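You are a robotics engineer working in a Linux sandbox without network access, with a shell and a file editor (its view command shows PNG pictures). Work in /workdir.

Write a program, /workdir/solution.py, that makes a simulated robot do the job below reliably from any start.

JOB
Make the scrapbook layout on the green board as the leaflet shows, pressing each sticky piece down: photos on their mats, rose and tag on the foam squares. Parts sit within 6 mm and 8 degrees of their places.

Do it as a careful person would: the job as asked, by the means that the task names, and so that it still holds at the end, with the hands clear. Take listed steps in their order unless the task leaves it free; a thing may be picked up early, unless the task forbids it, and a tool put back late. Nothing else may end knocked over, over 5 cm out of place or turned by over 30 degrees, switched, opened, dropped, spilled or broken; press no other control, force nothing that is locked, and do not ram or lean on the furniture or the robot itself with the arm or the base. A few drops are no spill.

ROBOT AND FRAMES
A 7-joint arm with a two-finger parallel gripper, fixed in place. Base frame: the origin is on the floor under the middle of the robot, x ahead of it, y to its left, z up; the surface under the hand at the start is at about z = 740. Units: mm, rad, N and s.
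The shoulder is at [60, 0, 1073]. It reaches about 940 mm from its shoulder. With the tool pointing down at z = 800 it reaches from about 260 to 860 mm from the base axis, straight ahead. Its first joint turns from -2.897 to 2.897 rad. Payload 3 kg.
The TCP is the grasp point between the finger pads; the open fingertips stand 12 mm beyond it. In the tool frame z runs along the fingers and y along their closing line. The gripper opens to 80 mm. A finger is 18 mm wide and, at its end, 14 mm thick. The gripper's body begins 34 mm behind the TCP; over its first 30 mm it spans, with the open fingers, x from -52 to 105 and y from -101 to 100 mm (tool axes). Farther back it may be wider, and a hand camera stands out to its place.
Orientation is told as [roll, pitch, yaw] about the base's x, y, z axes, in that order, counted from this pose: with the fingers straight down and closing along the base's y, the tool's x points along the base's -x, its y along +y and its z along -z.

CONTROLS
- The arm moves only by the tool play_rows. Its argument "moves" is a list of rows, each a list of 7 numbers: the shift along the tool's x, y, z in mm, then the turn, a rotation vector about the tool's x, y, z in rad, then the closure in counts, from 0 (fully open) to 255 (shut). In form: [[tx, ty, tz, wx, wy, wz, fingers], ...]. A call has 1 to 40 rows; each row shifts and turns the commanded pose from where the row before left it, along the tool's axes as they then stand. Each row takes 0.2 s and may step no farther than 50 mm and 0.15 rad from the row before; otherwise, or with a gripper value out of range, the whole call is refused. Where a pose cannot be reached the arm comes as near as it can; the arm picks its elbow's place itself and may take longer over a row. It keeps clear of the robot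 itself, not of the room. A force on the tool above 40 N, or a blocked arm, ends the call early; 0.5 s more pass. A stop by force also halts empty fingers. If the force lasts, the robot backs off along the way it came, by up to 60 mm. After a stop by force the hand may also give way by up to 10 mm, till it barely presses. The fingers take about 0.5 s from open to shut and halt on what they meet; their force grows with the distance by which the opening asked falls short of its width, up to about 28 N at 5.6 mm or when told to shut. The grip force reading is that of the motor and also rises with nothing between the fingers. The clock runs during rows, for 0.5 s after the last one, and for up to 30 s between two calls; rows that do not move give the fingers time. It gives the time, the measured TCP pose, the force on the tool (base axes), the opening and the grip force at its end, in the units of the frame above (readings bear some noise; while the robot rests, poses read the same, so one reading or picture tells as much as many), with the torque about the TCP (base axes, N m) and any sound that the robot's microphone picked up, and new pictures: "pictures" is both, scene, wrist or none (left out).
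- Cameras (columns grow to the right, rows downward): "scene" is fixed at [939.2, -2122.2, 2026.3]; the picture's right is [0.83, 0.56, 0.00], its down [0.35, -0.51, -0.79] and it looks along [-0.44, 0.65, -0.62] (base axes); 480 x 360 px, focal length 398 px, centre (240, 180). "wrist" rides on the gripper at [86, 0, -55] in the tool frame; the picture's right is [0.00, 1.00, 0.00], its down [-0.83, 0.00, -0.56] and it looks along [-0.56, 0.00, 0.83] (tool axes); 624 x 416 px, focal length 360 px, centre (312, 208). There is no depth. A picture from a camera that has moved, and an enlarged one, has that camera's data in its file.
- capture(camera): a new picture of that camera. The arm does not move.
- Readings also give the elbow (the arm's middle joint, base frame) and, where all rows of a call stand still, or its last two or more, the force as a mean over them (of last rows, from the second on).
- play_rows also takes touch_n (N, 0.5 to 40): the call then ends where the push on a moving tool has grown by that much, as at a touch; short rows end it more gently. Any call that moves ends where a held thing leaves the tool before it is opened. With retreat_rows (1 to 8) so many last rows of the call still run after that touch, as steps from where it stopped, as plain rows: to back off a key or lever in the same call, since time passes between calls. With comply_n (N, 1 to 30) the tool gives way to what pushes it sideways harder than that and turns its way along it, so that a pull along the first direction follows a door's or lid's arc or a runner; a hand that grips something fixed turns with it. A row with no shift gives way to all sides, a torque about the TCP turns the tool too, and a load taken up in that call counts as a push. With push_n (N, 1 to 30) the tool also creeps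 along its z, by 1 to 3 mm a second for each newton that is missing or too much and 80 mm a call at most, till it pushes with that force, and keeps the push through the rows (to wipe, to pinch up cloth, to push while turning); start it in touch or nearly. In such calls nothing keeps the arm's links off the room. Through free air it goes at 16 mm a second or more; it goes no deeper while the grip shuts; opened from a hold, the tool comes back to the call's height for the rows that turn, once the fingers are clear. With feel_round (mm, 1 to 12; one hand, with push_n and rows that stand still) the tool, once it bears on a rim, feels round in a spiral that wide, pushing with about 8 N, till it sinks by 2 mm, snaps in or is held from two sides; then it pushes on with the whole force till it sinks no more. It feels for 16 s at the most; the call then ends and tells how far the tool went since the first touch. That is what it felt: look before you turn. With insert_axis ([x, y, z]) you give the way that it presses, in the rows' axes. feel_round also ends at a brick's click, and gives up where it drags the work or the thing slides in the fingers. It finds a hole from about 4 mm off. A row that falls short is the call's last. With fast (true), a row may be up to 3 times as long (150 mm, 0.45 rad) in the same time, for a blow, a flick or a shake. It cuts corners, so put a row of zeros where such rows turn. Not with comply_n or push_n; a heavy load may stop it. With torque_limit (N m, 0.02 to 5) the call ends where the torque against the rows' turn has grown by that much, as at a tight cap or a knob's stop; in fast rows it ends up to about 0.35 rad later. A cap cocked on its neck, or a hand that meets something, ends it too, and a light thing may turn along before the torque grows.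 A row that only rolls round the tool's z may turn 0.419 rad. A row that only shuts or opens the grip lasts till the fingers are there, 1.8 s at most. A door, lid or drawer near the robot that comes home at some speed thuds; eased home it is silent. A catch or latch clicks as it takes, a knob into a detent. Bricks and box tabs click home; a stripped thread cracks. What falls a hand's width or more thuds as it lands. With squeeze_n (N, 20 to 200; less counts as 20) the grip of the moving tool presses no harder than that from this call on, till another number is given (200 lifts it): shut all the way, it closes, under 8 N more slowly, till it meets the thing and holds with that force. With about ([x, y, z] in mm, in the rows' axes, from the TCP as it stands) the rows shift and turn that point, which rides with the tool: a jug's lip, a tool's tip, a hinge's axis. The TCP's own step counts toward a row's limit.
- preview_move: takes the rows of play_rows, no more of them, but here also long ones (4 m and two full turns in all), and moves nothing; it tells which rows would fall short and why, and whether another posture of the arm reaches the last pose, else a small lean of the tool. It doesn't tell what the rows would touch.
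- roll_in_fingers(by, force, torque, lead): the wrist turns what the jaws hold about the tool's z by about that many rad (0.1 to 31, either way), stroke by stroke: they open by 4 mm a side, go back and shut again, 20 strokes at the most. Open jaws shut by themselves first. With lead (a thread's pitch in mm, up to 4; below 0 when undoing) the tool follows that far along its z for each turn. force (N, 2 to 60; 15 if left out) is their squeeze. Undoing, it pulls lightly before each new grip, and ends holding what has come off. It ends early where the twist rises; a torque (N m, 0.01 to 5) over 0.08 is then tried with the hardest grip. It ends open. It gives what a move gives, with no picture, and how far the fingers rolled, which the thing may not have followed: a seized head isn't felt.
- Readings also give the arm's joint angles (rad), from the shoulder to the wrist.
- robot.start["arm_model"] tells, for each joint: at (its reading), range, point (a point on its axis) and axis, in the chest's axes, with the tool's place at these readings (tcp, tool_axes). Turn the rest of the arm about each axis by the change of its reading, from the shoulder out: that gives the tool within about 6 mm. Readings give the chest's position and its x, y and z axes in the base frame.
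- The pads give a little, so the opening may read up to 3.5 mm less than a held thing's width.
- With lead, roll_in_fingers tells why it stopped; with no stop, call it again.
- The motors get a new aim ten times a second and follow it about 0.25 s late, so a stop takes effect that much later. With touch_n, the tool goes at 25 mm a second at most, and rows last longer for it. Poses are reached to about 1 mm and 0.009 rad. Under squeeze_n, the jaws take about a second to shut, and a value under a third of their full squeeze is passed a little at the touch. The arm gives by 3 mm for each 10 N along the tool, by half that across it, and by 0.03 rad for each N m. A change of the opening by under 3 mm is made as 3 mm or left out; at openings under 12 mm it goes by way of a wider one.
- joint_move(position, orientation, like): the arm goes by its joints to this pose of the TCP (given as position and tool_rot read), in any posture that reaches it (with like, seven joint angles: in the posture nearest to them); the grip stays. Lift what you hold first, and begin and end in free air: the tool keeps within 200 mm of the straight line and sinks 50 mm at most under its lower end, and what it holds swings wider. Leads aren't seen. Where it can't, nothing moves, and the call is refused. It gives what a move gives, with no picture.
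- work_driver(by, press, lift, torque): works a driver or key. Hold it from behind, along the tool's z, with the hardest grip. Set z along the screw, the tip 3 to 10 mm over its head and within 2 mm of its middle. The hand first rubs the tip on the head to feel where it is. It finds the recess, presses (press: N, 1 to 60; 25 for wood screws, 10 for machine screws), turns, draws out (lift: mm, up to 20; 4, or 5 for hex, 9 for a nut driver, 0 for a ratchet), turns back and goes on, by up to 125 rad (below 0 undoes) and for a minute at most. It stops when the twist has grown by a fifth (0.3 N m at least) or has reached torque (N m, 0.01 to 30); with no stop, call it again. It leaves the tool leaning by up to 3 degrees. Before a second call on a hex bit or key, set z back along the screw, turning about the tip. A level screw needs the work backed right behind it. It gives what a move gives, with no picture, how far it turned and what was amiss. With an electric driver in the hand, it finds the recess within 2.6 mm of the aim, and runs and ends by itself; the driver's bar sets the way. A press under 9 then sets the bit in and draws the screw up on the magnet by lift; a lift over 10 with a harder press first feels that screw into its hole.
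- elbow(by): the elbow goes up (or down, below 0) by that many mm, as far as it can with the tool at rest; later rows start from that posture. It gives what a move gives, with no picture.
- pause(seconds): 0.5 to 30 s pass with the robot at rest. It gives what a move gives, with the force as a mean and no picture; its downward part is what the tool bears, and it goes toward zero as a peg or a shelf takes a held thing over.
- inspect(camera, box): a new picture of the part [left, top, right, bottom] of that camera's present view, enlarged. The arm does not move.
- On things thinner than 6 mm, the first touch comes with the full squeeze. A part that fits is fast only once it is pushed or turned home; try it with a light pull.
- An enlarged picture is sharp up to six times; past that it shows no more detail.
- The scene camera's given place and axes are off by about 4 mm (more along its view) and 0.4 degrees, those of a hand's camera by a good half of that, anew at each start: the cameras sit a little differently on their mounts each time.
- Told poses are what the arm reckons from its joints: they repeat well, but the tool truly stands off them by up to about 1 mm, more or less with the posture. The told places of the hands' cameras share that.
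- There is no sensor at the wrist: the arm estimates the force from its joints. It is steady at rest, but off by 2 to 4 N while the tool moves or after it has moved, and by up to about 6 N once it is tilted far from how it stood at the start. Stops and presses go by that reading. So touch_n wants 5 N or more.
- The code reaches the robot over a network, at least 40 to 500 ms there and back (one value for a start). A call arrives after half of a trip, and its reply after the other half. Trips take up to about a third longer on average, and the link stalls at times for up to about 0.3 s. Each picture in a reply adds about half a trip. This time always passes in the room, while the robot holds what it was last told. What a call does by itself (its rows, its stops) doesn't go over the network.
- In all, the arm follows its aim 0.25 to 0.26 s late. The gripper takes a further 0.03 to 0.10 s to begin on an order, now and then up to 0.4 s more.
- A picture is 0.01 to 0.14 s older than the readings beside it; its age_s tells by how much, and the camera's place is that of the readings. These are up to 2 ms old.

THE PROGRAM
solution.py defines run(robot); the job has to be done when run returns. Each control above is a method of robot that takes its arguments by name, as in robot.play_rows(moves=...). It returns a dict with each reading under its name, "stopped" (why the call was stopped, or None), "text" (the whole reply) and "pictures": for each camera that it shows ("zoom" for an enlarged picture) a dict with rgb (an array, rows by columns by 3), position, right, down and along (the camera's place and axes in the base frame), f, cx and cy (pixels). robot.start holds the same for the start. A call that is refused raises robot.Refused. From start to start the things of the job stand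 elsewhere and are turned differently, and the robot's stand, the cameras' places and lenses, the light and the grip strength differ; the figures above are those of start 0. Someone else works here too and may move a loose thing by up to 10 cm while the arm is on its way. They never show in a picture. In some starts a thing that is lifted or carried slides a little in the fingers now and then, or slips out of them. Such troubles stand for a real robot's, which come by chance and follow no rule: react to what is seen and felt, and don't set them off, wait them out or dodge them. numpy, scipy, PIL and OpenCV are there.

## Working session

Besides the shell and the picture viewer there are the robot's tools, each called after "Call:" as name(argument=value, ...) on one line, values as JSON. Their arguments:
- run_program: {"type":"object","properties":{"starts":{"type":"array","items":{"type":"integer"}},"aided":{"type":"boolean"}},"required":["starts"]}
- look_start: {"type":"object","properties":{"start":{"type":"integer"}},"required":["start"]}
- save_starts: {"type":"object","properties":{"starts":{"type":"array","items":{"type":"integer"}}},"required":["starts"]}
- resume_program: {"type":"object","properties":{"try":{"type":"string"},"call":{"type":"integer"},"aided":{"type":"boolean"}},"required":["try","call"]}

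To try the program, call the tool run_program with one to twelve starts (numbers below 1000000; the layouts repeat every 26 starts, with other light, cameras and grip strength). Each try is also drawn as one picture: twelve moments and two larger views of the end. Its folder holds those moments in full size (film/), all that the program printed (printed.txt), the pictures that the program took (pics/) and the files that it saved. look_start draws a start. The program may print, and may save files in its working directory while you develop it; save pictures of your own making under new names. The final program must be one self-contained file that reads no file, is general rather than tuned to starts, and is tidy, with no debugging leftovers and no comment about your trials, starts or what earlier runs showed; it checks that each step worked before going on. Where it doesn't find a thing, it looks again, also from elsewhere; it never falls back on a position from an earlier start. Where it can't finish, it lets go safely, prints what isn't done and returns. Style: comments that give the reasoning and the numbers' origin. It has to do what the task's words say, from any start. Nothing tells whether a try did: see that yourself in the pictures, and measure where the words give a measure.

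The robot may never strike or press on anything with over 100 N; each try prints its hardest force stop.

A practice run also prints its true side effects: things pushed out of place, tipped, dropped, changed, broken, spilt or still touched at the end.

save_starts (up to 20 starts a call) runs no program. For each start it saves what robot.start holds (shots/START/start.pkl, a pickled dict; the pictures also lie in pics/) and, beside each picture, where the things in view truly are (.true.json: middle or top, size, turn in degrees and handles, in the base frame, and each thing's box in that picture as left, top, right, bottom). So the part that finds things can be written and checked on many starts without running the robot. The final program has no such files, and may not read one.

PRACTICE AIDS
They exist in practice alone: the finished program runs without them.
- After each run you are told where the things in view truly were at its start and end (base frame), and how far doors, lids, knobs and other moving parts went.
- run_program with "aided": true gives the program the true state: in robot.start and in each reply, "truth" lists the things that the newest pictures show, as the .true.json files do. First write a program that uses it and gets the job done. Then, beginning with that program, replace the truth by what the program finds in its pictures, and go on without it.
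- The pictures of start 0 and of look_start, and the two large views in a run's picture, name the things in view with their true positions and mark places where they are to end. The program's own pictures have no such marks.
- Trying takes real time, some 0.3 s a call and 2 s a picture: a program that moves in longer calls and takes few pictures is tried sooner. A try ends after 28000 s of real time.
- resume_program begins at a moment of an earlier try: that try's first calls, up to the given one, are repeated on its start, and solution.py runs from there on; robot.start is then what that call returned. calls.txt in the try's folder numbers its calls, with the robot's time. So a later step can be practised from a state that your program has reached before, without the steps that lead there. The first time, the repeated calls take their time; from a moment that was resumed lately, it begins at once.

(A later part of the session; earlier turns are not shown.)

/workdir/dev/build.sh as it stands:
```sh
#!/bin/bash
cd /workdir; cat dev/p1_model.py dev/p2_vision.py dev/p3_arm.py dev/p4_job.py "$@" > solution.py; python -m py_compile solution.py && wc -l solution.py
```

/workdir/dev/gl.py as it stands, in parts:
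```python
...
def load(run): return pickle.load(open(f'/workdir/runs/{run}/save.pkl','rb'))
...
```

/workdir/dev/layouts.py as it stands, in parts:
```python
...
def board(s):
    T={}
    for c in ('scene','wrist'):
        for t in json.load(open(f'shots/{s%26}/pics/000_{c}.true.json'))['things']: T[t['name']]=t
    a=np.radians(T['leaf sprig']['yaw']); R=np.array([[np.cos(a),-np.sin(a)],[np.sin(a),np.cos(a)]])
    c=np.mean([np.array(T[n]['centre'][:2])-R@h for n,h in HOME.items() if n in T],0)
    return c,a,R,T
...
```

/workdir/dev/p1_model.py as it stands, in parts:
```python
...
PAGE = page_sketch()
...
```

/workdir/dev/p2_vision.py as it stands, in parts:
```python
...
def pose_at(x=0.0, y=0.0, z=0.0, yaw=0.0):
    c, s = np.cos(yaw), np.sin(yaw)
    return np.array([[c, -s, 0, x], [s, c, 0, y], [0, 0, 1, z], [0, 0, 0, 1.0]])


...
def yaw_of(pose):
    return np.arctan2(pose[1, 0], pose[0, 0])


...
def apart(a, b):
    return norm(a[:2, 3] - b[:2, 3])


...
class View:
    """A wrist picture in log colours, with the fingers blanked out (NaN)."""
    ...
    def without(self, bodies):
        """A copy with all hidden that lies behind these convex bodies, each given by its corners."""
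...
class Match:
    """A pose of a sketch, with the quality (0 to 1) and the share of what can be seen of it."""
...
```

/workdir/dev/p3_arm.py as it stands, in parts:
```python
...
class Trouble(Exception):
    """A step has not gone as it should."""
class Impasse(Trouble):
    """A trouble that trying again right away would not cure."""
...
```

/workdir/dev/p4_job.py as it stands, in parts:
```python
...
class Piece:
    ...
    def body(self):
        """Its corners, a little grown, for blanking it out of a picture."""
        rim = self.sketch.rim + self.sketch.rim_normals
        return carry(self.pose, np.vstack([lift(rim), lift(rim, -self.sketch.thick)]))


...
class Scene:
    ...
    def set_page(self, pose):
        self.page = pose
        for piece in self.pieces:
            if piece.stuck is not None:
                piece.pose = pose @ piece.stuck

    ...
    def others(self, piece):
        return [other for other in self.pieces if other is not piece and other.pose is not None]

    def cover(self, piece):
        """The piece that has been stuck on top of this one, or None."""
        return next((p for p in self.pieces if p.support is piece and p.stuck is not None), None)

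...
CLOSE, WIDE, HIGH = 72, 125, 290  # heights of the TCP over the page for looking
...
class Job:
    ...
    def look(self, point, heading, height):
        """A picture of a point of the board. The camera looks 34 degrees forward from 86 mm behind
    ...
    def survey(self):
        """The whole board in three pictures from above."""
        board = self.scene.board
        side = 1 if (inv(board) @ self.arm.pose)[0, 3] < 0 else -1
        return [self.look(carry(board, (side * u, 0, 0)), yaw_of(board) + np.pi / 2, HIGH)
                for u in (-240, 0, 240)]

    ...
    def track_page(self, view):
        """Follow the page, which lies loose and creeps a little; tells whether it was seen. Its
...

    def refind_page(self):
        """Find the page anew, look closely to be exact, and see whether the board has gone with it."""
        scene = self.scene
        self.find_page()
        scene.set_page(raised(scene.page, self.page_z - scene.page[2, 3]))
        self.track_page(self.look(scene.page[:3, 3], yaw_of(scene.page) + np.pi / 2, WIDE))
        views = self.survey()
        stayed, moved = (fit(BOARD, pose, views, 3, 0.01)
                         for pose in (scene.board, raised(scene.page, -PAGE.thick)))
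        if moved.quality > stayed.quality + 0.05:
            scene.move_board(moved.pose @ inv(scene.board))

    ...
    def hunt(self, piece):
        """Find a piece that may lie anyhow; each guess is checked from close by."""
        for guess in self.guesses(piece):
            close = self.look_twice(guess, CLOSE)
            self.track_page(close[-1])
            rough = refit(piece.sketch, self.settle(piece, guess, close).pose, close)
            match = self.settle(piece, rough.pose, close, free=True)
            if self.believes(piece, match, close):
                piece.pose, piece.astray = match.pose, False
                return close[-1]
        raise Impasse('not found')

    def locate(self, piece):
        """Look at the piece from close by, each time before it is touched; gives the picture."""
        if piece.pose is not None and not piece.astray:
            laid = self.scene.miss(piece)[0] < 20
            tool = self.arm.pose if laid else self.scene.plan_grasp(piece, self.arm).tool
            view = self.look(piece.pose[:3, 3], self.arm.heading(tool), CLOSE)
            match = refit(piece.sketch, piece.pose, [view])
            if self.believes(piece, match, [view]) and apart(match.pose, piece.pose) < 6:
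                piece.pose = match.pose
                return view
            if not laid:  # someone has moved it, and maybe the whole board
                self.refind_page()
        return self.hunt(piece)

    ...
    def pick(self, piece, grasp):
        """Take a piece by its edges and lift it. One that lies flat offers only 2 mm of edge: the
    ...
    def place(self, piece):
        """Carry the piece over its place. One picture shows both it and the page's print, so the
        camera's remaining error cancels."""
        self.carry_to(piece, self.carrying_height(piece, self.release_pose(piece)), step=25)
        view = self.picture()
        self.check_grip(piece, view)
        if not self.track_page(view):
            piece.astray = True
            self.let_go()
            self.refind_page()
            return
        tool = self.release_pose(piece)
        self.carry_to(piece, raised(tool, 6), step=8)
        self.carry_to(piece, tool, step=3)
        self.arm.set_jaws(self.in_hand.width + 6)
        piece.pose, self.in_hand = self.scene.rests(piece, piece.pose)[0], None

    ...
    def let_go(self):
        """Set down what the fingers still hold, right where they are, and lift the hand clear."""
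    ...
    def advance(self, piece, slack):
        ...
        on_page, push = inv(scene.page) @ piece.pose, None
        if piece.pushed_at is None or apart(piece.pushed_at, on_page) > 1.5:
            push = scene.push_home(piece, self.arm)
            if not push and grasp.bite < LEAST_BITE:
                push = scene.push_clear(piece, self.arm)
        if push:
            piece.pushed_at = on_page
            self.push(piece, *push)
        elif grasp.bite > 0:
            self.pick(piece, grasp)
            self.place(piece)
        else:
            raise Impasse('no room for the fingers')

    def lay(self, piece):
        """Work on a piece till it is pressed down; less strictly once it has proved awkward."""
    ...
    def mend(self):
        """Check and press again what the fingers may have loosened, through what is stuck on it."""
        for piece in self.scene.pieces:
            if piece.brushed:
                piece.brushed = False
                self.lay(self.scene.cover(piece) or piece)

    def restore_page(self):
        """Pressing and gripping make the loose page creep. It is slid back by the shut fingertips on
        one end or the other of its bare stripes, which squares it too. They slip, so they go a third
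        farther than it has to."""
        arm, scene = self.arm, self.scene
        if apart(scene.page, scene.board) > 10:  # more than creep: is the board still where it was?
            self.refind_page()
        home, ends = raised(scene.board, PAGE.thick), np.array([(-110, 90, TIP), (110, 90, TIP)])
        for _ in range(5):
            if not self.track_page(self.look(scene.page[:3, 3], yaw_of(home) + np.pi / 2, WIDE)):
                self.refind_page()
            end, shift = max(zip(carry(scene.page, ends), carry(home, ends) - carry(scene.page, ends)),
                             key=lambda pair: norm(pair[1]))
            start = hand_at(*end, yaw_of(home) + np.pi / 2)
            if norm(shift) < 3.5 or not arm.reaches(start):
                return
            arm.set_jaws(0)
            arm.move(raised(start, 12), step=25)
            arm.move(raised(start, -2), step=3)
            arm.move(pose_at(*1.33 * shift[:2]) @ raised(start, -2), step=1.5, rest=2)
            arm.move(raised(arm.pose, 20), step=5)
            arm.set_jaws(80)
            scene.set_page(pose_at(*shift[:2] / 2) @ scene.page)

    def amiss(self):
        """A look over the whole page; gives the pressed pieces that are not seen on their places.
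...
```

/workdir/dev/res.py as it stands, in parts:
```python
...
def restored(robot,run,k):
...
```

```bash
cd /workdir; for s in 2120 2121 2122 2123 2124 2125 2126 2127; do echo "=== $s $(grep -E 'UPSET|REFOUND' runs/048_start$s/log.txt | tr '\n' ' ')"; done; grep -n -A200 'UPSET' runs/048_start2126/log.txt | cut -c1-150 | head -150
```

```text
=== 2120   UPSET fake board move place [-54.5 -13.1 3.0]   REFOUND board err [-0.1 -0.1 0.0 0.1] 
=== 2121   UPSET fake board move lay [-95.7 -5.4 2.8]   REFOUND board err [0.3 0.1 0.0 0.0] 
=== 2122   UPSET fake board move lay [72.3 -1.2 2.7]   REFOUND board err [-0.1 -0.6 0.0 0.0] 
=== 2123   UPSET fake board move lay [-54.2 -5.4 0.0]   REFOUND board err [-0.4 -0.2 0.0 -0.1] 
=== 2124   UPSET fake board move lay [29.7 -45.0 -0.9]   REFOUND board err [-0.1 -0.6 0.0 0.0] 
=== 2125   UPSET fake board move pick [23.5 -23.1 -1.5]   REFOUND board err [1.2 -1.1 0.0 0.2]   REFOUND board err [1.2 -1.1 0.0 0.2] 
=== 2126   UPSET fake board move place [32.6 -29.6 2.2]   REFOUND board err [1.0 0.0 0.0 0.1] 
=== 2127   UPSET fake board move lay [12.2 -84.7 1.0]   REFOUND board err [-1.2 -0.1 0.0 -0.1] 
115:  UPSET fake board move place [32.6 -29.6 2.2]
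116-    grip e 0.78 gap 55.6 slid [0.4 -0.5 0.0 1.3 0.0] err [0.1 -1.0 -0.4] yaw 1.8 tilt 0/0 v 81
117-    page False e 0.01 s 0.04 [-0.5 0.3 1.5 0.3] err [31.9 -31.8 -0.9] yaw 2.5 tilt 0/0
118-page [304.7 516.9 746.3] -44.9 tint [-0.01  0.01  0.09] t 432.6
119-    page True e 0.84 s 0.27 [-31.8 31.8 1.5 -2.0] err [0.6 -0.3 -0.9] yaw 0.3 tilt 0/0
120-  REFOUND board err [1.0 0.0 0.0 0.1]
121-  HUNT rose
122-    page True e 0.95 s 0.17 [0.2 1.3 1.5 0.3] err [0.3 0.1 -0.9] yaw 0.3 tilt 0/0
123-  see rose True q 0.78 c 0.80 e 0.76 s 2.00 [-15.0 -47.9 7.5 3.1] err [-0.0 -0.3 -1.1] yaw 1.1 tilt 0/2 v [90, 91]
124-  pick (1, 0) bite 1.7+0.0 w 56.4 open 68.4 tight True lean 0.00 ['azalea photo'] t 450.8
125-  TROUBLE pick the fingers did not get down beside it gap 68.8 dz 0.3
126-  HUNT rose
127-    page True e 0.77 s 0.16 [0.4 1.0 1.5 0.5] err [0.5 -0.2 -0.9] yaw 0.5 tilt 0/0
128-  see rose True q 0.78 c 0.80 e 0.77 s 2.00 [-15.0 -48.0 7.5 2.8] err [-0.0 -0.5 -1.1] yaw 0.9 tilt 0/2 v [94, 95]
129-  pick (1, -4) bite 1.7+-0.3 w 56.4 open 68.4 tight True lean 0.00 ['azalea photo'] t 466.2
130-  TROUBLE pick the fingers did not keep hold of it gap 0.0 dz 11.1
131-  HUNT rose
132-    page True e 0.73 s 0.17 [0.7 -9.3 1.5 0.8] err [0.8 -0.6 -0.9] yaw -0.2 tilt 0/0
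133-  see rose True q 0.79 c 0.80 e 0.78 s 2.00 [-15.1 -72.2 7.5 16.5] err [-0.1 -0.6 -1.1] yaw 0.5 tilt 0/1 v [98, 99]
134-  pick (0, 0) bite 1.7+-0.0 w 67.3 open 79.3 tight True lean 0.00 ['azalea photo'] t 495.5
135-    ALONG True [('azalea photo', 'err [3.7 8.4 -21.1] yaw -12.7 tilt 0/1')] v 101
136-  TROUBLE pick the piece under it came along gap 66.8 dz 1.3
137-  HUNT rose
138-    page True e 0.89 s 0.19 [-0.3 -9.1 1.5 0.9] err [-0.2 -0.4 -0.9] yaw -0.0 tilt 0/0
139-  see rose True q 0.74 c 0.78 e 0.70 s 2.00 [-16.5 -70.9 7.5 17.0] err [-0.1 -0.8 -2.1] yaw 1.1 tilt 0/2 v [104, 105]
140-  pick (0, 4) bite 1.7+-0.3 w 66.4 open 78.4 tight True lean 0.00 ['azalea photo'] t 519.5
141-  TROUBLE pick the fingers did not keep hold of it gap 6.4 dz 12.1
142-  HUNT rose
143-    page True e 0.90 s 0.18 [-0.7 -9.3 1.5 1.1] err [0.1 0.1 -0.9] yaw 0.1 tilt 0/0
144-  see rose True q 0.76 c 0.77 e 0.75 s 2.00 [-6.8 -101.0 8.8 41.4] err [0.3 -0.4 -0.8] yaw -0.6 tilt 3/3 v [108, 109]
145-  pick (1, 9) bite 4.0+-0.1 w 56.4 open 68.4 tight False lean 0.04 [] t 550.1
146-  TROUBLE pick stopped in row 5: the force on the tool changed by as much as was asked; the commanded pose now lies on the row's line, as far alon
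147-  HUNT rose
148-    page True e 0.81 s 0.20 [-0.5 -9.2 1.5 1.1] err [0.3 0.2 -0.9] yaw 0.2 tilt 0/0
149-  see rose True q 0.72 c 0.76 e 0.69 s 2.00 [-7.8 -101.2 6.5 40.8] err [-0.6 -0.5 -1.1] yaw -0.2 tilt 5/3 v [112, 113]
150-  pick (1, -9) bite 1.6+-0.1 w 56.0 open 68.0 tight True lean 0.10 [] t 565.6
151-left foam square
152-  see left foam square True q 0.64 c 0.89 e 0.58 s 1.00 [-52.4 -22.5 6.5 -0.5] err [0.7 -0.4 -0.6] yaw -1.4 tilt 0/0 v [115]
153-  HUNT left foam square
154-    page True e 0.78 s 0.21 [-1.9 -5.8 1.5 0.8] err [1.0 0.0 -0.9] yaw 0.9 tilt 0/0
155-  see left foam square True q 0.64 c 0.86 e 0.64 s 2.00 [-52.6 -22.3 6.5 0.6] err [0.6 -0.2 -0.6] yaw -0.4 tilt 0/0 v [118, 119]
156-    page True e 0.80 s 0.19 [-2.3 -5.5 1.5 1.0] err [0.6 0.3 -0.9] yaw 1.1 tilt 0/0
157-  press miss [0.6 0.5] t 598.9
158-    F [-0.1 -3.2 13.3] d [-1.0 1.2 0.0]
159-  HUNT rose
160-    page True e 0.95 s 0.03 [-2.5 -4.6 1.5 0.9] err [-0.3 0.5 -0.9] yaw 0.9 tilt 0/0
161-  see rose True q 0.82 c 0.80 e 0.83 s 2.00 [-218.4 -104.4 9.0 2.0] err [0.3 -0.3 -0.6] yaw 0.1 tilt 0/0 v [122, 123]
162-  pick (1, 4) bite 4.0+-0.1 w 56.4 open 68.4 tight False lean 0.00 [] t 615.3
163-    grip e 0.75 gap 55.6 slid [-0.7 0.4 -0.0 0.3 0.0] err [-0.7 -0.6 -0.5] yaw 0.0 tilt 1/0 v 125
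164-    page True e 0.79 s 0.05 [-2.2 -5.2 1.5 0.8] err [-0.0 -0.0 -0.9] yaw 0.8 tilt 0/0
165-  see rose True q 0.79 c 0.83 e 0.75 s 1.00 [-51.7 -21.7 8.5 0.2] err [-0.7 -0.3 -2.1] yaw 0.3 tilt 0/3 v [127]
166-    page True e 0.94 s 0.16 [-2.8 -5.6 1.5 0.8] err [0.1 0.3 -0.9] yaw 0.8 tilt 0/0
167-  press miss [1.3 0.6] t 633.6
168-    F [-1.3 -1.6 15.9] d [-0.5 1.0 0.6]
169-azalea photo
170-  see azalea photo True q 0.76 c 0.75 e 0.76 s 1.00 [-9.0 -66.0 5.5 18.0] err [-1.1 -0.1 -2.1] yaw 1.0 tilt 0/2 v [129]
171-  HUNT azalea photo
172-    page True e 0.79 s 0.17 [-2.6 -6.1 1.5 0.9] err [-0.4 -1.0 -0.9] yaw 0.9 tilt 0/0
173-  see azalea photo True q 0.75 c 0.72 e 0.78 s 2.00 [-7.6 -66.1 7.0 17.0] err [0.3 -0.1 -0.6] yaw 0.1 tilt 3/2 v [132, 133]
174-    page True e 0.81 s 0.16 [-2.6 -6.1 1.5 0.9] err [-0.4 -0.9 -0.9] yaw 0.9 tilt 0/0
175-  pick (0, 0) bite 2.8+0.0 w 50.0 open 62.0 tight True lean 0.00 ['grey mat', 'leaf sprig'] t 649.9
176-    ALONG False [('grey mat', 'err [6.6 5.9 -0.1] yaw 1.5 tilt 0/0'), ('leaf sprig', 'err [-0.0 -1.6 -0.1] yaw 1.3 tilt 0/0')] v 135
177-    grip e 0.71 gap 48.8 slid [0.6 -0.3 0.0 -0.4 0.0] err [0.2 -0.9 -0.5] yaw -0.5 tilt 0/3 v 137
178-    page True e 0.67 s 0.03 [-2.1 -6.1 1.5 0.8] err [0.1 -1.0 -0.9] yaw 0.8 tilt 0/0
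179-  see azalea photo True q 0.76 c 0.74 e 0.78 s 1.00 [2.9 -51.2 8.2 1.8] err [0.9 -0.8 -0.4] yaw -0.1 tilt 5/6 v [139]
180-    page True e 0.78 s 0.15 [-2.5 -5.6 1.5 1.0] err [-0.3 -0.5 -0.9] yaw 1.0 tilt 0/0
181-  press miss [2.8 0.9] t 672.8
182-    F [0.2 -1.8 9.2] d [-0.0 1.3 -1.9]
183-leaf sprig
184-  see leaf sprig True q 0.75 c 0.75 e 0.74 s 1.00 [-63.3 -91.9 3.5 0.9] err [0.5 -1.2 -0.1] yaw 1.0 tilt 0/0 v [141]
185-    page True e 0.88 s 0.17 [-2.8 -5.1 1.5 1.0] err [-0.6 0.1 -0.9] yaw 1.0 tilt 0/0
186-  press miss [0.2 0.1] t 683.5
187-    F [-0.4 -0.4 12.2] d [-0.9 1.2 0.0]
188-PAGE before [-2.8 -5.1 1.5 1.0]
189-    page True e 0.81 s 0.28 [-2.4 -6.3 1.5 0.8] err [0.6 -0.5 -0.9] yaw 0.9 tilt 0/0
190-    page True e 0.78 s 0.26 [-0.3 1.1 1.5 0.5] err [0.5 -0.9 -0.9] yaw 0.5 tilt 0/0
191-    page True e 0.87 s 0.38 [-1.2 0.8 1.5 0.1] err [-0.4 -1.1 -0.9] yaw 0.1 tilt 0/0
192-END amiss ['grey mat', 'rose']
193-END red ma 0.7/-1, grey m 10.7/-1, lake p 1.6/0, azalea 0.8/1, leaf s 0.7/-1, P 1.5/0, A 0.3/-1, R 0.4/-1, K 0.7/-1, left f 1.6/0, right  145.9/0,
194-PAGE [-1.2 0.8 1.5 0.1] t 713.7
195-azalea photo
196-  see azalea photo True q 0.75 c 0.67 e 0.84 s 1.00 [4.1 -44.2 8.2 0.5] err [0.6 -0.8 -0.4] yaw -0.5 tilt 5/6 v [147]
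197-    page True e 0.92 s 0.19 [-1.1 1.1 1.5 0.0] err [-0.3 -0.8 -0.9] yaw 0.0 tilt 0/0
198-  press miss [2.8 0.5] t 718.7
199-    F [-0.4 -1.8 7.6] d [-0.9 0.6 -1.8]
200-rose
201-  see rose True q 0.74 c 0.80 e 0.69 s 1.00 [-51.1 -5.2 8.5 -0.6] err [0.6 -0.0 -0.1] yaw 0.5 tilt 0/0 v [149]
202-  HUNT rose
203-    page True e 0.82 s 0.18 [-0.3 1.1 1.5 0.1] err [0.5 -0.8 -0.9] yaw 0.1 tilt 0/0
204-  see rose True q 0.72 c 0.77 e 0.68 s 2.00 [-51.1 -5.3 8.5 -0.5] err [0.7 -0.2 -0.1] yaw 0.5 tilt 0/0 v [152, 153]
205-    page True e 0.81 s 0.19 [-0.4 1.2 1.5 0.1] err [0.4 -0.7 -0.9] yaw 0.2 tilt 0/0
206-  pick (1, 4) bite 1.7+-0.1 w 56.4 open 68.4 tight True lean 0.00 ['left foam square'] t 735.6
207-    ALONG False [('left foam square', 'err [1.5 -0.4 -0.6] yaw -0.3 tilt 0/0')] v 155
208-    grip e 0.77 gap 55.6 slid [-1.2 0.2 0.0 0.1 0.0] err [-0.2 0.3 -0.2] yaw 0.1 tilt 0/0 v 157
209-    page True e 0.88 s 0.06 [-1.0 2.0 1.5 0.0] err [-0.2 0.0 -0.9] yaw 0.1 tilt 0/0
210-  see rose True q 0.79 c 0.82 e 0.76 s 1.00 [-49.9 -14.1 10.1 -0.4] err [0.5 -0.5 1.5] yaw -0.4 tilt 5/0 v [159]
211-    page True e 0.93 s 0.16 [-0.8 1.6 1.5 0.2] err [0.0 -0.4 -0.9] yaw 0.2 tilt 0/0
212-  press miss [2.0 0.6] t 766.3
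213-    F [-0.9 0.5 8.4] d [-0.6 0.9 -1.6]
214-    page True e 0.80 s 0.29 [-0.8 0.6 1.5 0.3] err [-0.0 -1.3 -0.9] yaw 0.3 tilt 0/0
215-END amiss ['grey mat', 'azalea photo']
216-END red ma 0.7/-1, grey m 10.7/0, lake p 1.6/0, azalea 7.2/2, leaf s 0.7/-1, P 1.5/0, A 0.3/-1, R 0.4/-1, K 0.7/-1, left f 1.6/0, right  145.9/0, 
217-PAGE [-0.8 0.6 1.5 0.3] t 781.4
218-cpu 49.124922162999994
```

```bash
cd /workdir && cat dev/res.py; cat dev/x1.py; grep -c HUNT runs/048_start2126/log.txt; grep -n HUNT runs/048_start2126/log.txt; awk '$2>625 && $2<652' runs/048_start2126/calls.txt
```

```text
# ---- resume helper: state from a saved run ----
def restored(robot,run,k):
    S=pickle.load(open(f'/workdir/runs/{run}/save.pkl','rb')); i=[n for n,e in enumerate(S) if e['kind']=='hunt'][k]; st=S[i]['state']
    v=[e for e in S[:i] if e['kind']=='view'][-1]
    import types
    fake=types.SimpleNamespace(start={**robot.start,'chest position':[0,0,1073.],'arm_model':{'point':[[60,0,0]],'range':[[0,0]]*6+[[-3.648,2.077]]}})
    j=Job(fake); j.robot=j.arm.robot=robot; j.tint,j.mount_error=v['tint'],v['mount']; s=j.scene
    s.page,s.board=st['page'],st['board']; j.page_z=s.page[2,3]
    s.rails=[(Sketch(RAILS_HIGH,[('kraft',box(*z))]),p) for z,p in st['rails']]
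    for p,(a,b) in zip(s.pieces,st['pieces']): p.pose,p.stuck=a,b; p.drops=1
    j.arm.play([[0]*6]); p=next(p for p in s.pieces if p.name==S[i]['piece']); p.astray=True
    return j,p
def tr(j,names):
    T={t['name']:t for t in j.truth}; B=inv(j.scene.board)
    return {n[:6]:fm([*carry(B,T[n]['centre']),T[n]['yaw']]) for n in names if n in T}

def run(robot):
    j,p=restored(robot,'025_start203',2); N=['red photo mat','lake photo','facing page']; s=j.scene
    for i in range(10):
        try:
            j.locate(p); a=tr(j,N); p.failed=[]; p.deeper=0
            if i%5: j.press(p); p.stuck=None
            else: print('no press')
            j.arm.set_jaws(80); j.rise(40)
            g=s.plan_grasp(p,j.arm); j.pick(p,g); r='alone'
            j.carry_to(p,raised(g.tool,1),step=5)
        except Trouble as e: r=str(e)[:28]
        print(r,a['red ph'],a['lake p'],a['facing'],'| up',[v.split()[2] for v in tr(j,N).values()])
        p.astray=True; j.let_go()
    pickle.dump(SAVE,open('save.pkl','wb'))
10
121:  HUNT rose
126:  HUNT rose
131:  HUNT rose
137:  HUNT rose
142:  HUNT rose
147:  HUNT rose
153:  HUNT left foam square
159:  HUNT rose
171:  HUNT azalea photo
202:  HUNT rose
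404 626.8 s play_rows
405 627.0 s capture
406 628.6 s play_rows
407 630.1 s play_rows
408 631.4 s play_rows
409 632.5 s play_rows
410 633.6 s play_rows
411 633.8 s capture
412 637.1 s play_rows
413 638.4 s play_rows
414 640.9 s play_rows
415 642.2 s play_rows
416 643.1 s play_rows
417 644.4 s play_rows
418 644.6 s capture
419 646.2 s play_rows
420 646.4 s capture
421 649.9 s play_rows
422 650.0 s capture
```

```bash
cd /workdir && python - <<'EOF'
def sub(path, old, new):
    s = open(path).read()
    assert s.count(old) == 1, (path, old, s.count(old))
    open(path, 'w').write(s.replace(old, new))
p4='dev/p4_job.py'
sub(p4, '''        elif grasp.bite > 0:
            self.pick(piece, grasp)
            self.place(piece)
        else:
            raise Impasse('no room for the fingers')
''', '''        elif grasp.bite <= 0:
            raise Impasse('no room for the fingers')
        elif piece.support and piece.support.brushed:
            piece.support.stuck = None  # it may have been shoved too, so it is seen to first
        else:
            self.pick(piece, grasp)
            self.place(piece)
''')
sub(p4, '''                piece.brushed = False
                self.lay(self.scene.cover(piece) or piece)
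''', '''                self.lay(self.scene.cover(piece) or piece)
                piece.brushed = False
''')
EOF
cat > dev/x7.py <<'EOF'

def run(robot):
    j,p=restored(robot,'048_start2126',8); s=j.scene
    S=pickle.load(open('/workdir/runs/048_start2126/save.pkl','rb'))
    first=[e for e in S if e['kind']=='believes'][0]['state']; m=s.board@inv(first['board'])
    for q,(a,b) in zip(s.pieces,first['pieces']): q.home=m@a
    p.stuck=inv(s.page)@p.pose; p.support.brushed=True; p.brushed=True
    j.mend(); j.restore_page(); wrong=j.amiss(); print([q.name for q in wrong],j.faults)
    if wrong:
        for q in wrong: q.brushed=True
        j.mend(); print([q.name for q in j.amiss()],j.faults)
    j.let_go()
EOF
dev/build.sh dev/log.py dev/res.py dev/x7.py
```

```text
1504 solution.py
```

Call:
resume_program(try="048_start2126", call=417, aided=true)

```text
start 2126: the program ran to its end; ended at 1293 s after 360 calls; force stops 0; side effects: none; picture: runs/049_start2126/film.png
truly, at the start (base frame, mm): grey photo mat middle [134.0, 813.0, 754.0], turned -45.0 degrees; azalea photo middle [209.0, 739.0, 754.0], turned -45.0 degrees; red photo mat middle [64.0, 735.0, 754.0], turned -45.0 degrees; lake photo middle [-4.0, 668.0, 754.0], turned -45.0 degrees; large foam square middle [141.0, 658.0, 755.0], turned -45.0 degrees; large foam square middle [375.0, 283.0, 755.0], turned -45.0 degrees; journaling tag middle [470.0, 223.0, 754.0], turned -45.0 degrees; leaf sprig middle [460.0, 332.0, 754.0], turned -45.0 degrees; letter p tile middle [622.0, 361.0, 754.0], turned -45.0 degrees; letter a tile middle [527.0, 456.0, 754.0], turned -45.0 degrees; letter r tile middle [559.0, 297.0, 754.0], turned -45.0 degrees; letter k tile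 middle [575.0, 408.0, 754.0], turned -45.0 degrees; facing page middle [304.0, 516.0, 747.0], turned -45.0 degrees; green project board middle [304.0, 516.0, 746.0], turned -45.0 degrees
truly, at the end (base frame, mm): grey photo mat middle [258.0, 478.0, 748.0], turned -47.0 degrees; azalea photo middle [210.0, 740.0, 754.0], turned -45.0 degrees; red photo mat middle [310.0, 394.0, 748.0], turned -47.0 degrees; lake photo middle [309.0, 393.0, 750.0], turned -46.0 degrees; large foam square middle [248.0, 536.0, 750.0], turned -44.0 degrees; chipboard rose middle [256.0, 543.0, 753.0], turned -45.0 degrees; journaling tag middle [350.0, 432.0, 753.0], turned -47.0 degrees; leaf sprig middle [200.0, 504.0, 748.0], turned -47.0 degrees; letter p tile middle [332.0, 552.0, 749.0], turned -46.0 degrees; letter a tile middle [362.0, 520.0, 749.0], turned -47.0 degrees; letter r tile middle [391.0, 489.0, 749.0], turned -47.0 degrees; letter k tile middle [421.0, 459.0, 749.0], turned -47.0 degrees; facing page middle [304.0, 518.0, 747.0], turned -46.0 degrees; green project board middle [304.0, 516.0, 746.0], turned -45.0 degrees; scrapbook layout leaflet middle [523.0, 752.0, 873.0], turned -34.0 degrees
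ool changed by as much as was asked; the commanded pose now lies on the row's line, as far along as the tool got.
Setback with the grey mat: the fingers did not get down beside it.
Setback with the grey mat: stopped in row 7: the force on the tool changed by as much as was asked; the commanded pose now lies on the row's line, as far along as the tool got.
Setback with the grey mat: stopped in row 7: the force on the tool changed by as much as was asked; the commanded pose now lies on the row's line, as far along as the tool got.
Setback with the grey mat: stopped in row 7: the force on the tool changed by as much as was asked; the commanded pose now lies on the row's line, as far along as the tool got.
Setback with the grey mat: the fingers did not get down beside it.
Setback with the grey mat: the fingers did not get down beside it.
Setback with the grey mat: the fingers did not get down beside it.
Setback with the grey mat: the fingers did not get down beside it.
Setback with the grey mat: stopped in row 7: the force on the tool changed by as much as was asked; the commanded pose now lies on the row's line, as far along as the tool got.
Setback with the azalea photo: the grey mat is not down.
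Setback with the leaf sprig: stopped in row 7: the force on the tool changed by as much as was asked; the commanded pose now lies on the row's line, as far along as the tool got.
Setback with the leaf sprig: stopped in row 6: the force on the tool changed by as much as was asked; the commanded pose now lies on the row's line, as far along as the tool got.
Setback with the leaf sprig: stopped in row 7: the force on the tool changed by as much as was asked; the commanded pose now lies on the row's line, as far along as the tool got.
Setback with the leaf sprig: stopped in row 7: the force on the tool changed by as much as was asked; the commanded pose now lies on the row's line, as far along as the tool got.
Setback with the leaf sprig: stopped in row 7: the force on the tool changed by as much as was asked; the commanded pose now lies on the row's line, as far along as the tool got.
Setback with the leaf sprig: stopped in row 7: the force on the tool changed by as much as was asked; the commanded pose now lies on the row's line, as far along as the tool got.
[] {'grey mat': "stopped in row 7: the force on the tool changed by as much as was asked; the commanded pose now lies on the row's line, as far along as the tool got", 'azalea photo': 'the grey mat is not down'}
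```

```bash
cd /workdir; grep -v -E '^    page|HUNT' runs/049_start2126/log.txt | cut -c1-135 | head -50
```

```text
azalea photo
  see azalea photo True q 0.74 c 0.72 e 0.77 s 2.00 [-7.6 -66.5 7.0 16.4] err [0.3 -0.5 -0.6] yaw -0.5 tilt 3/2 v [1, 2]
  see azalea photo True q 0.74 c 0.70 e 0.78 s 1.00 [-7.5 -66.6 7.0 16.5] err [0.4 -0.6 -0.6] yaw -0.5 tilt 3/2 v [4]
  pick (1, -14) bite 2.7+0.0 w 76.0 open 80.0 tight True lean 0.06 [] t 654.4
  TROUBLE pick the fingers did not get down beside it gap 79.6 dz 0.9
  see azalea photo True q 0.74 c 0.70 e 0.78 s 2.00 [-7.6 -66.3 6.9 16.7] err [0.3 -0.3 -0.7] yaw -0.3 tilt 3/2 v [7, 8]
  pick (0, -9) bite 2.6+-0.3 w 50.0 open 62.0 tight True lean 0.00 ['grey mat', 'leaf sprig'] t 672.4
    ALONG False [('grey mat', 'err [6.7 6.6 -1.1] yaw 1.5 tilt 0/0'), ('leaf sprig', 'err [0.3 -0.7 -0.1] yaw 1.3 tilt 0/0')] v 10
grey mat
  see grey mat True q 0.78 c 0.83 e 0.73 s 1.00 [-3.8 -58.8 3.5 0.2] err [0.5 -2.1 -1.1] yaw 0.2 tilt 0/0 v [12]
  see grey mat True q 0.78 c 0.87 e 0.69 s 2.00 [-4.2 -58.4 3.5 0.5] err [0.2 -1.7 -1.1] yaw 0.5 tilt 0/0 v [15, 16]
  PUSH [7.3 -3.3 14.2 90.5] [0.4 -40.0 0.0]
  see grey mat True q 0.81 c 0.89 e 0.74 s 2.00 [-4.6 -100.1 3.5 -0.1] err [0.5 -0.3 -0.1] yaw -0.0 tilt 0/0 v [19, 20]
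  pick (0, -28) bite 1.7+0.0 w 58.0 open 70.0 tight True lean 0.00 [] t 733.6
  TROUBLE pick stopped in row 7: the force on the tool changed by as much as was asked; the commanded pose now lies on the row's line, 
  see grey mat True q 0.81 c 0.89 e 0.73 s 2.00 [-4.7 -100.0 3.5 0.2] err [0.4 -0.1 -0.1] yaw 0.2 tilt 0/0 v [23, 24]
  pick (0, -33) bite 1.7+0.0 w 58.0 open 70.0 tight True lean 0.00 [] t 746.5
  TROUBLE pick the fingers did not get down beside it gap 70.0 dz 1.7
  see grey mat True q 0.81 c 0.90 e 0.73 s 2.00 [-4.2 -99.8 3.5 -0.0] err [0.1 -0.7 -0.1] yaw 0.0 tilt 0/0 v [27, 28]
  pick (2, 28) bite 1.7+-0.3 w 58.0 open 70.0 tight True lean 0.00 [] t 764.7
  TROUBLE pick stopped in row 7: the force on the tool changed by as much as was asked; the commanded pose now lies on the row's line, 
  see grey mat True q 0.80 c 0.90 e 0.71 s 2.00 [-4.4 -100.0 3.5 -0.1] err [-0.0 -0.8 -0.1] yaw -0.0 tilt 0/0 v [31, 32]
  pick (0, -28) bite 1.7+-0.3 w 58.0 open 70.0 tight True lean 0.00 [] t 783.0
  TROUBLE pick the fingers did not get down beside it gap 69.6 dz 1.5
  see grey mat True q 0.80 c 0.89 e 0.71 s 2.00 [-4.5 -99.8 3.5 0.2] err [-0.1 -0.6 -0.1] yaw 0.2 tilt 0/0 v [35, 36]
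  pick (2, 33) bite 1.7+-0.6 w 58.0 open 70.0 tight True lean 0.00 [] t 798.1
  TROUBLE pick stopped in row 7: the force on the tool changed by as much as was asked; the commanded pose now lies on the row's line, 
  see grey mat True q 0.80 c 0.89 e 0.72 s 2.00 [-4.6 -99.7 3.5 0.1] err [-0.3 -0.5 -0.1] yaw 0.1 tilt 0/0 v [39, 40]
  pick (0, -33) bite 1.7+-0.6 w 58.0 open 70.0 tight True lean 0.00 [] t 816.3
  TROUBLE pick stopped in row 7: the force on the tool changed by as much as was asked; the commanded pose now lies on the row's line, 
  see grey mat True q 0.79 c 0.90 e 0.70 s 2.00 [-4.6 -99.8 3.5 0.2] err [-0.2 -0.6 -0.1] yaw 0.2 tilt 0/0 v [43, 44]
  pick (2, 28) bite 1.7+-0.6 w 58.0 open 70.0 tight True lean 0.00 [] t 829.4
  TROUBLE pick the fingers did not get down beside it gap 70.4 dz 1.7
  see grey mat True q 0.80 c 0.90 e 0.72 s 2.00 [-4.5 -99.6 3.5 -0.1] err [0.6 -1.1 -0.1] yaw -0.1 tilt 0/0 v [47, 48]
  pick (0, -28) bite 1.7+-0.6 w 58.0 open 70.0 tight True lean 0.00 [] t 849.8
  TROUBLE pick stopped in row 7: the force on the tool changed by as much as was asked; the commanded pose now lies on the row's line, 
  see grey mat True q 0.81 c 0.90 e 0.73 s 2.00 [-4.6 -99.6 3.5 -0.1] err [0.5 -1.1 -0.1] yaw -0.1 tilt 0/0 v [51, 52]
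  pick (2, 33) bite 1.7+-0.6 w 58.0 open 70.0 tight True lean 0.00 [] t 862.8
  TROUBLE pick stopped in row 7: the force on the tool changed by as much as was asked; the commanded pose now lies on the row's line, 
  see grey mat True q 0.80 c 0.90 e 0.72 s 2.00 [-4.6 -99.4 3.5 0.0] err [0.5 -1.0 -0.1] yaw 0.1 tilt 0/0 v [55, 56]
  pick (0, -33) bite 1.7+-0.6 w 58.0 open 70.0 tight True lean 0.00 [] t 881.1
  TROUBLE pick stopped in row 7: the force on the tool changed by as much as was asked; the commanded pose now lies on the row's line, 
  see grey mat True q 0.79 c 0.90 e 0.70 s 2.00 [-4.8 -99.5 3.5 0.0] err [0.3 -1.0 -0.1] yaw 0.1 tilt 0/0 v [59, 60]
  pick (2, 28) bite 1.7+-0.6 w 58.0 open 70.0 tight True lean 0.00 [] t 894.1
  TROUBLE pick the fingers did not get down beside it gap 69.2 dz 1.5
  see grey mat True q 0.79 c 0.89 e 0.70 s 2.00 [-5.0 -99.4 3.5 0.0] err [0.1 -0.9 -0.1] yaw 0.1 tilt 0/0 v [63, 64]
  pick (0, -28) bite 1.7+-0.6 w 58.0 open 70.0 tight True lean 0.00 [] t 914.5
  TROUBLE pick the fingers did not get down beside it gap 69.6 dz 1.8
  see grey mat True q 0.80 c 0.89 e 0.71 s 2.00 [-5.2 -99.7 3.5 0.0] err [-0.1 -1.2 -0.1] yaw 0.1 tilt 0/0 v [67, 68]
  pick (2, 33) bite 1.7+-0.6 w 58.0 open 70.0 tight True lean 0.00 [] t 929.6
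```

View /workdir/runs/049_start2126/film.png

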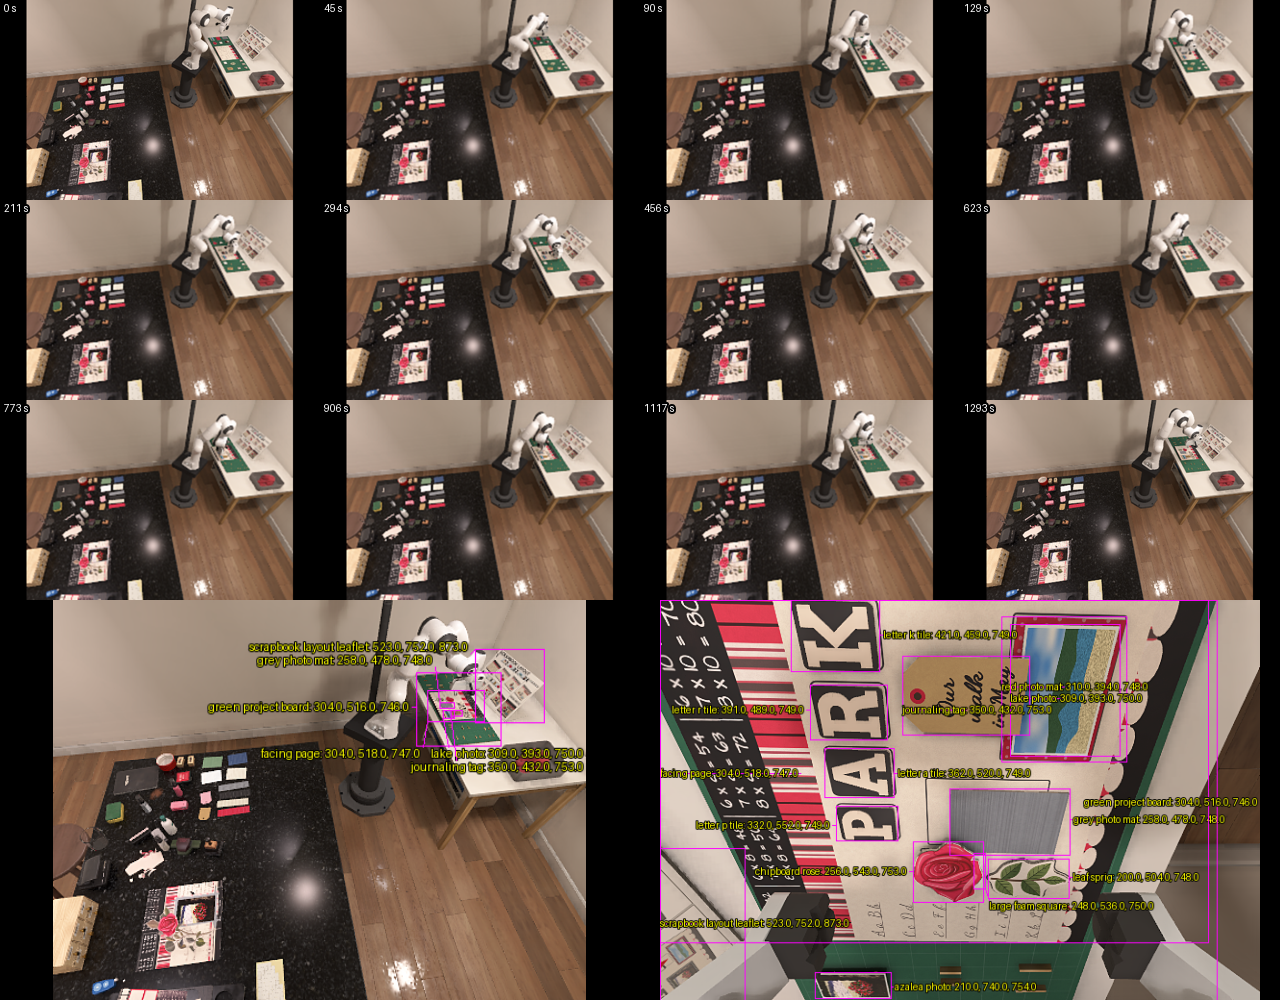

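```bash
cd /workdir && python - <<'EOF'
def sub(path, old, new):
    s = open(path).read()
    assert s.count(old) == 1, (path, old, s.count(old))
    open(path, 'w').write(s.replace(old, new))
p4='dev/p4_job.py'
sub(p4, '''        elif grasp.bite <= 0:
            raise Impasse('no room for the fingers')
        elif piece.support and piece.support.brushed:
            piece.support.stuck = None  # it may have been shoved too, so it is seen to first
        else:
            self.pick(piece, grasp)
            self.place(piece)
''', '''        elif grasp.bite > 0:
            self.pick(piece, grasp)
            self.place(piece)
        else:
            raise Impasse('no room for the fingers')
''')
sub(p4, '''                self.lay(self.scene.cover(piece) or piece)
                piece.brushed = False
''', '''                piece.brushed = False
                self.lay(self.scene.cover(piece) or piece)
''')
sub(p4, '''    def refind_page(self):
''', '''    def sees_page(self):
        """Go and look at the page's middle; tells whether the page is still about there."""
        page = self.scene.page
        return self.track_page(self.look(page[:3, 3], yaw_of(page) + np.pi / 2, WIDE))

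    def refind_page(self):
''')
sub(p4, '''        self.track_page(self.look(scene.page[:3, 3], yaw_of(scene.page) + np.pi / 2, WIDE))
        views = self.survey()
''', '''        self.sees_page()
        views = self.survey()
''')
sub(p4, '''            if not self.track_page(self.look(scene.page[:3, 3], yaw_of(home) + np.pi / 2, WIDE)):
''', '''            if not self.sees_page():
''')
sub(p4, '''        """Find a piece that may lie anyhow; each guess is checked from close by."""
''', '''        """Find a piece that may lie anyhow; each guess is checked from close by. Whatever moved it
        may have moved the page as well, so that is looked at first."""
        if not self.sees_page():
            self.refind_page()
''')
sub(p4, '''            if not laid:  # someone has moved it, and maybe the whole board
                self.refind_page()
''', '')
sub(p4, '''            piece.astray = True
            self.let_go()
            self.refind_page()
            return
''', '''            raise Trouble('the page is not where it was')
''')
sub(p4, '''            piece.astray = True
            self.refind_page()
            self.locate(piece)
''', '''            piece.astray = True
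            self.hunt(piece)
''')
EOF
cat > dev/g9.py <<'EOF'
# would a wide look accept a page that is really elsewhere?
import sys,pickle,glob,cv2,numpy as np
exec(''.join(open(f'/workdir/dev/{n}.py').read() for n in ('p1_model','p2_vision','p3_arm','p4_job')))
rng=np.random.default_rng(1); out=[]
for run in sorted(glob.glob('/workdir/runs/048_*')):
    S=pickle.load(open(run+'/save.pkl','rb')); st=[e for e in S if e['kind']=='believes'][-1]['state']
    vs=[e for e in S if e['kind']=='view' and abs(e['reply']['position'][2]-st['page'][2,3]-WIDE)<3]
    e=vs[-1]; r=dict(e['reply']); pic=dict(r['pic']); pic['rgb']=cv2.imdecode(pic['png'],1); r['pictures']={'wrist':pic}
    view=View(r,e['tint'],e['mount']); t=[t for t in r['truth'] if t['name']=='facing page'][0]
    true=pose_at(*t['centre'][:2],st['page'][2,3],np.radians(t['yaw'])); row=[]
    for du,dv in ((0,0),(12,0),(25,0),(-40,0),(63,0),(-90,0),(0,12),(0,-40)):
        j=Job.__new__(Job); j.scene=Scene()
        for p,(a,b) in zip(j.scene.pieces,st['pieces']): p.pose,p.stuck=a,b
        j.scene.set_page(true@pose_at(du,dv)); ok=j.track_page(view)
        m=Match(PAGE,j.scene.page,[view.without([p.body() for p in j.scene.others(None)])])
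        row.append('%s%3.0f e%.2f s%.2f'%('Y' if ok else 'n',apart(j.scene.page,true),m.edge,m.seen))
    print(run[-4:],' | '.join(row))
EOF
python dev/g9.py
```

```text
2120 Y  0 e0.88 s0.29 | Y  0 e0.87 s0.30 | Y  1 e0.88 s0.29 | n 40 e0.36 s0.28 | n 63 e0.40 s0.29 | n 90 e0.22 s0.25 | Y  1 e0.88 s0.29 | Y  1 e0.89 s0.29
2121 Y  1 e0.88 s0.30 | Y  1 e0.88 s0.30 | Y  1 e0.87 s0.30 | n 40 e0.31 s0.28 | n 63 e0.40 s0.27 | n 90 e0.27 s0.27 | Y  1 e0.88 s0.30 | Y  1 e0.87 s0.30
2122 Y  0 e0.82 s0.29 | Y  1 e0.84 s0.29 | Y  1 e0.84 s0.29 | n 40 e0.33 s0.28 | n 63 e0.39 s0.30 | n 90 e0.22 s0.26 | Y  3 e0.75 s0.29 | n 40 e0.28 s0.33
2123 Y  0 e0.83 s0.27 | Y  1 e0.84 s0.28 | Y  1 e0.85 s0.28 | n 40 e0.28 s0.26 | n 63 e0.40 s0.27 | n 90 e0.18 s0.24 | Y  1 e0.85 s0.27 | n 40 e0.32 s0.32
2124 Y  1 e0.86 s0.32 | Y  1 e0.85 s0.31 | Y  1 e0.85 s0.32 | n 40 e0.24 s0.30 | n 63 e0.32 s0.30 | n 90 e0.17 s0.27 | Y  1 e0.87 s0.31 | Y  1 e0.87 s0.31
2125 Y  1 e0.83 s0.31 | Y  0 e0.84 s0.31 | Y  1 e0.84 s0.31 | n 40 e0.31 s0.29 | n 63 e0.33 s0.32 | n 90 e0.24 s0.25 | Y  1 e0.85 s0.31 | Y  0 e0.84 s0.31
2126 Y  1 e0.81 s0.28 | Y  1 e0.82 s0.27 | Y  1 e0.82 s0.27 | n 40 e0.35 s0.27 | n 63 e0.52 s0.28 | n 90 e0.27 s0.27 | Y  1 e0.83 s0.26 | Y  1 e0.82 s0.26
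2127 Y  0 e0.86 s0.30 | Y  0 e0.86 s0.29 | Y  0 e0.87 s0.29 | n 40 e0.29 s0.29 | n 63 e0.40 s0.27 | n 90 e0.23 s0.26 | Y  0 e0.88 s0.29 | Y  0 e0.79 s0.29
```

```bash
cd /workdir && printf '\nDROP=0.5\n' > dev/x8.py && dev/build.sh dev/log.py dev/x6.py dev/x8.py
```

```text
1506 solution.py
```

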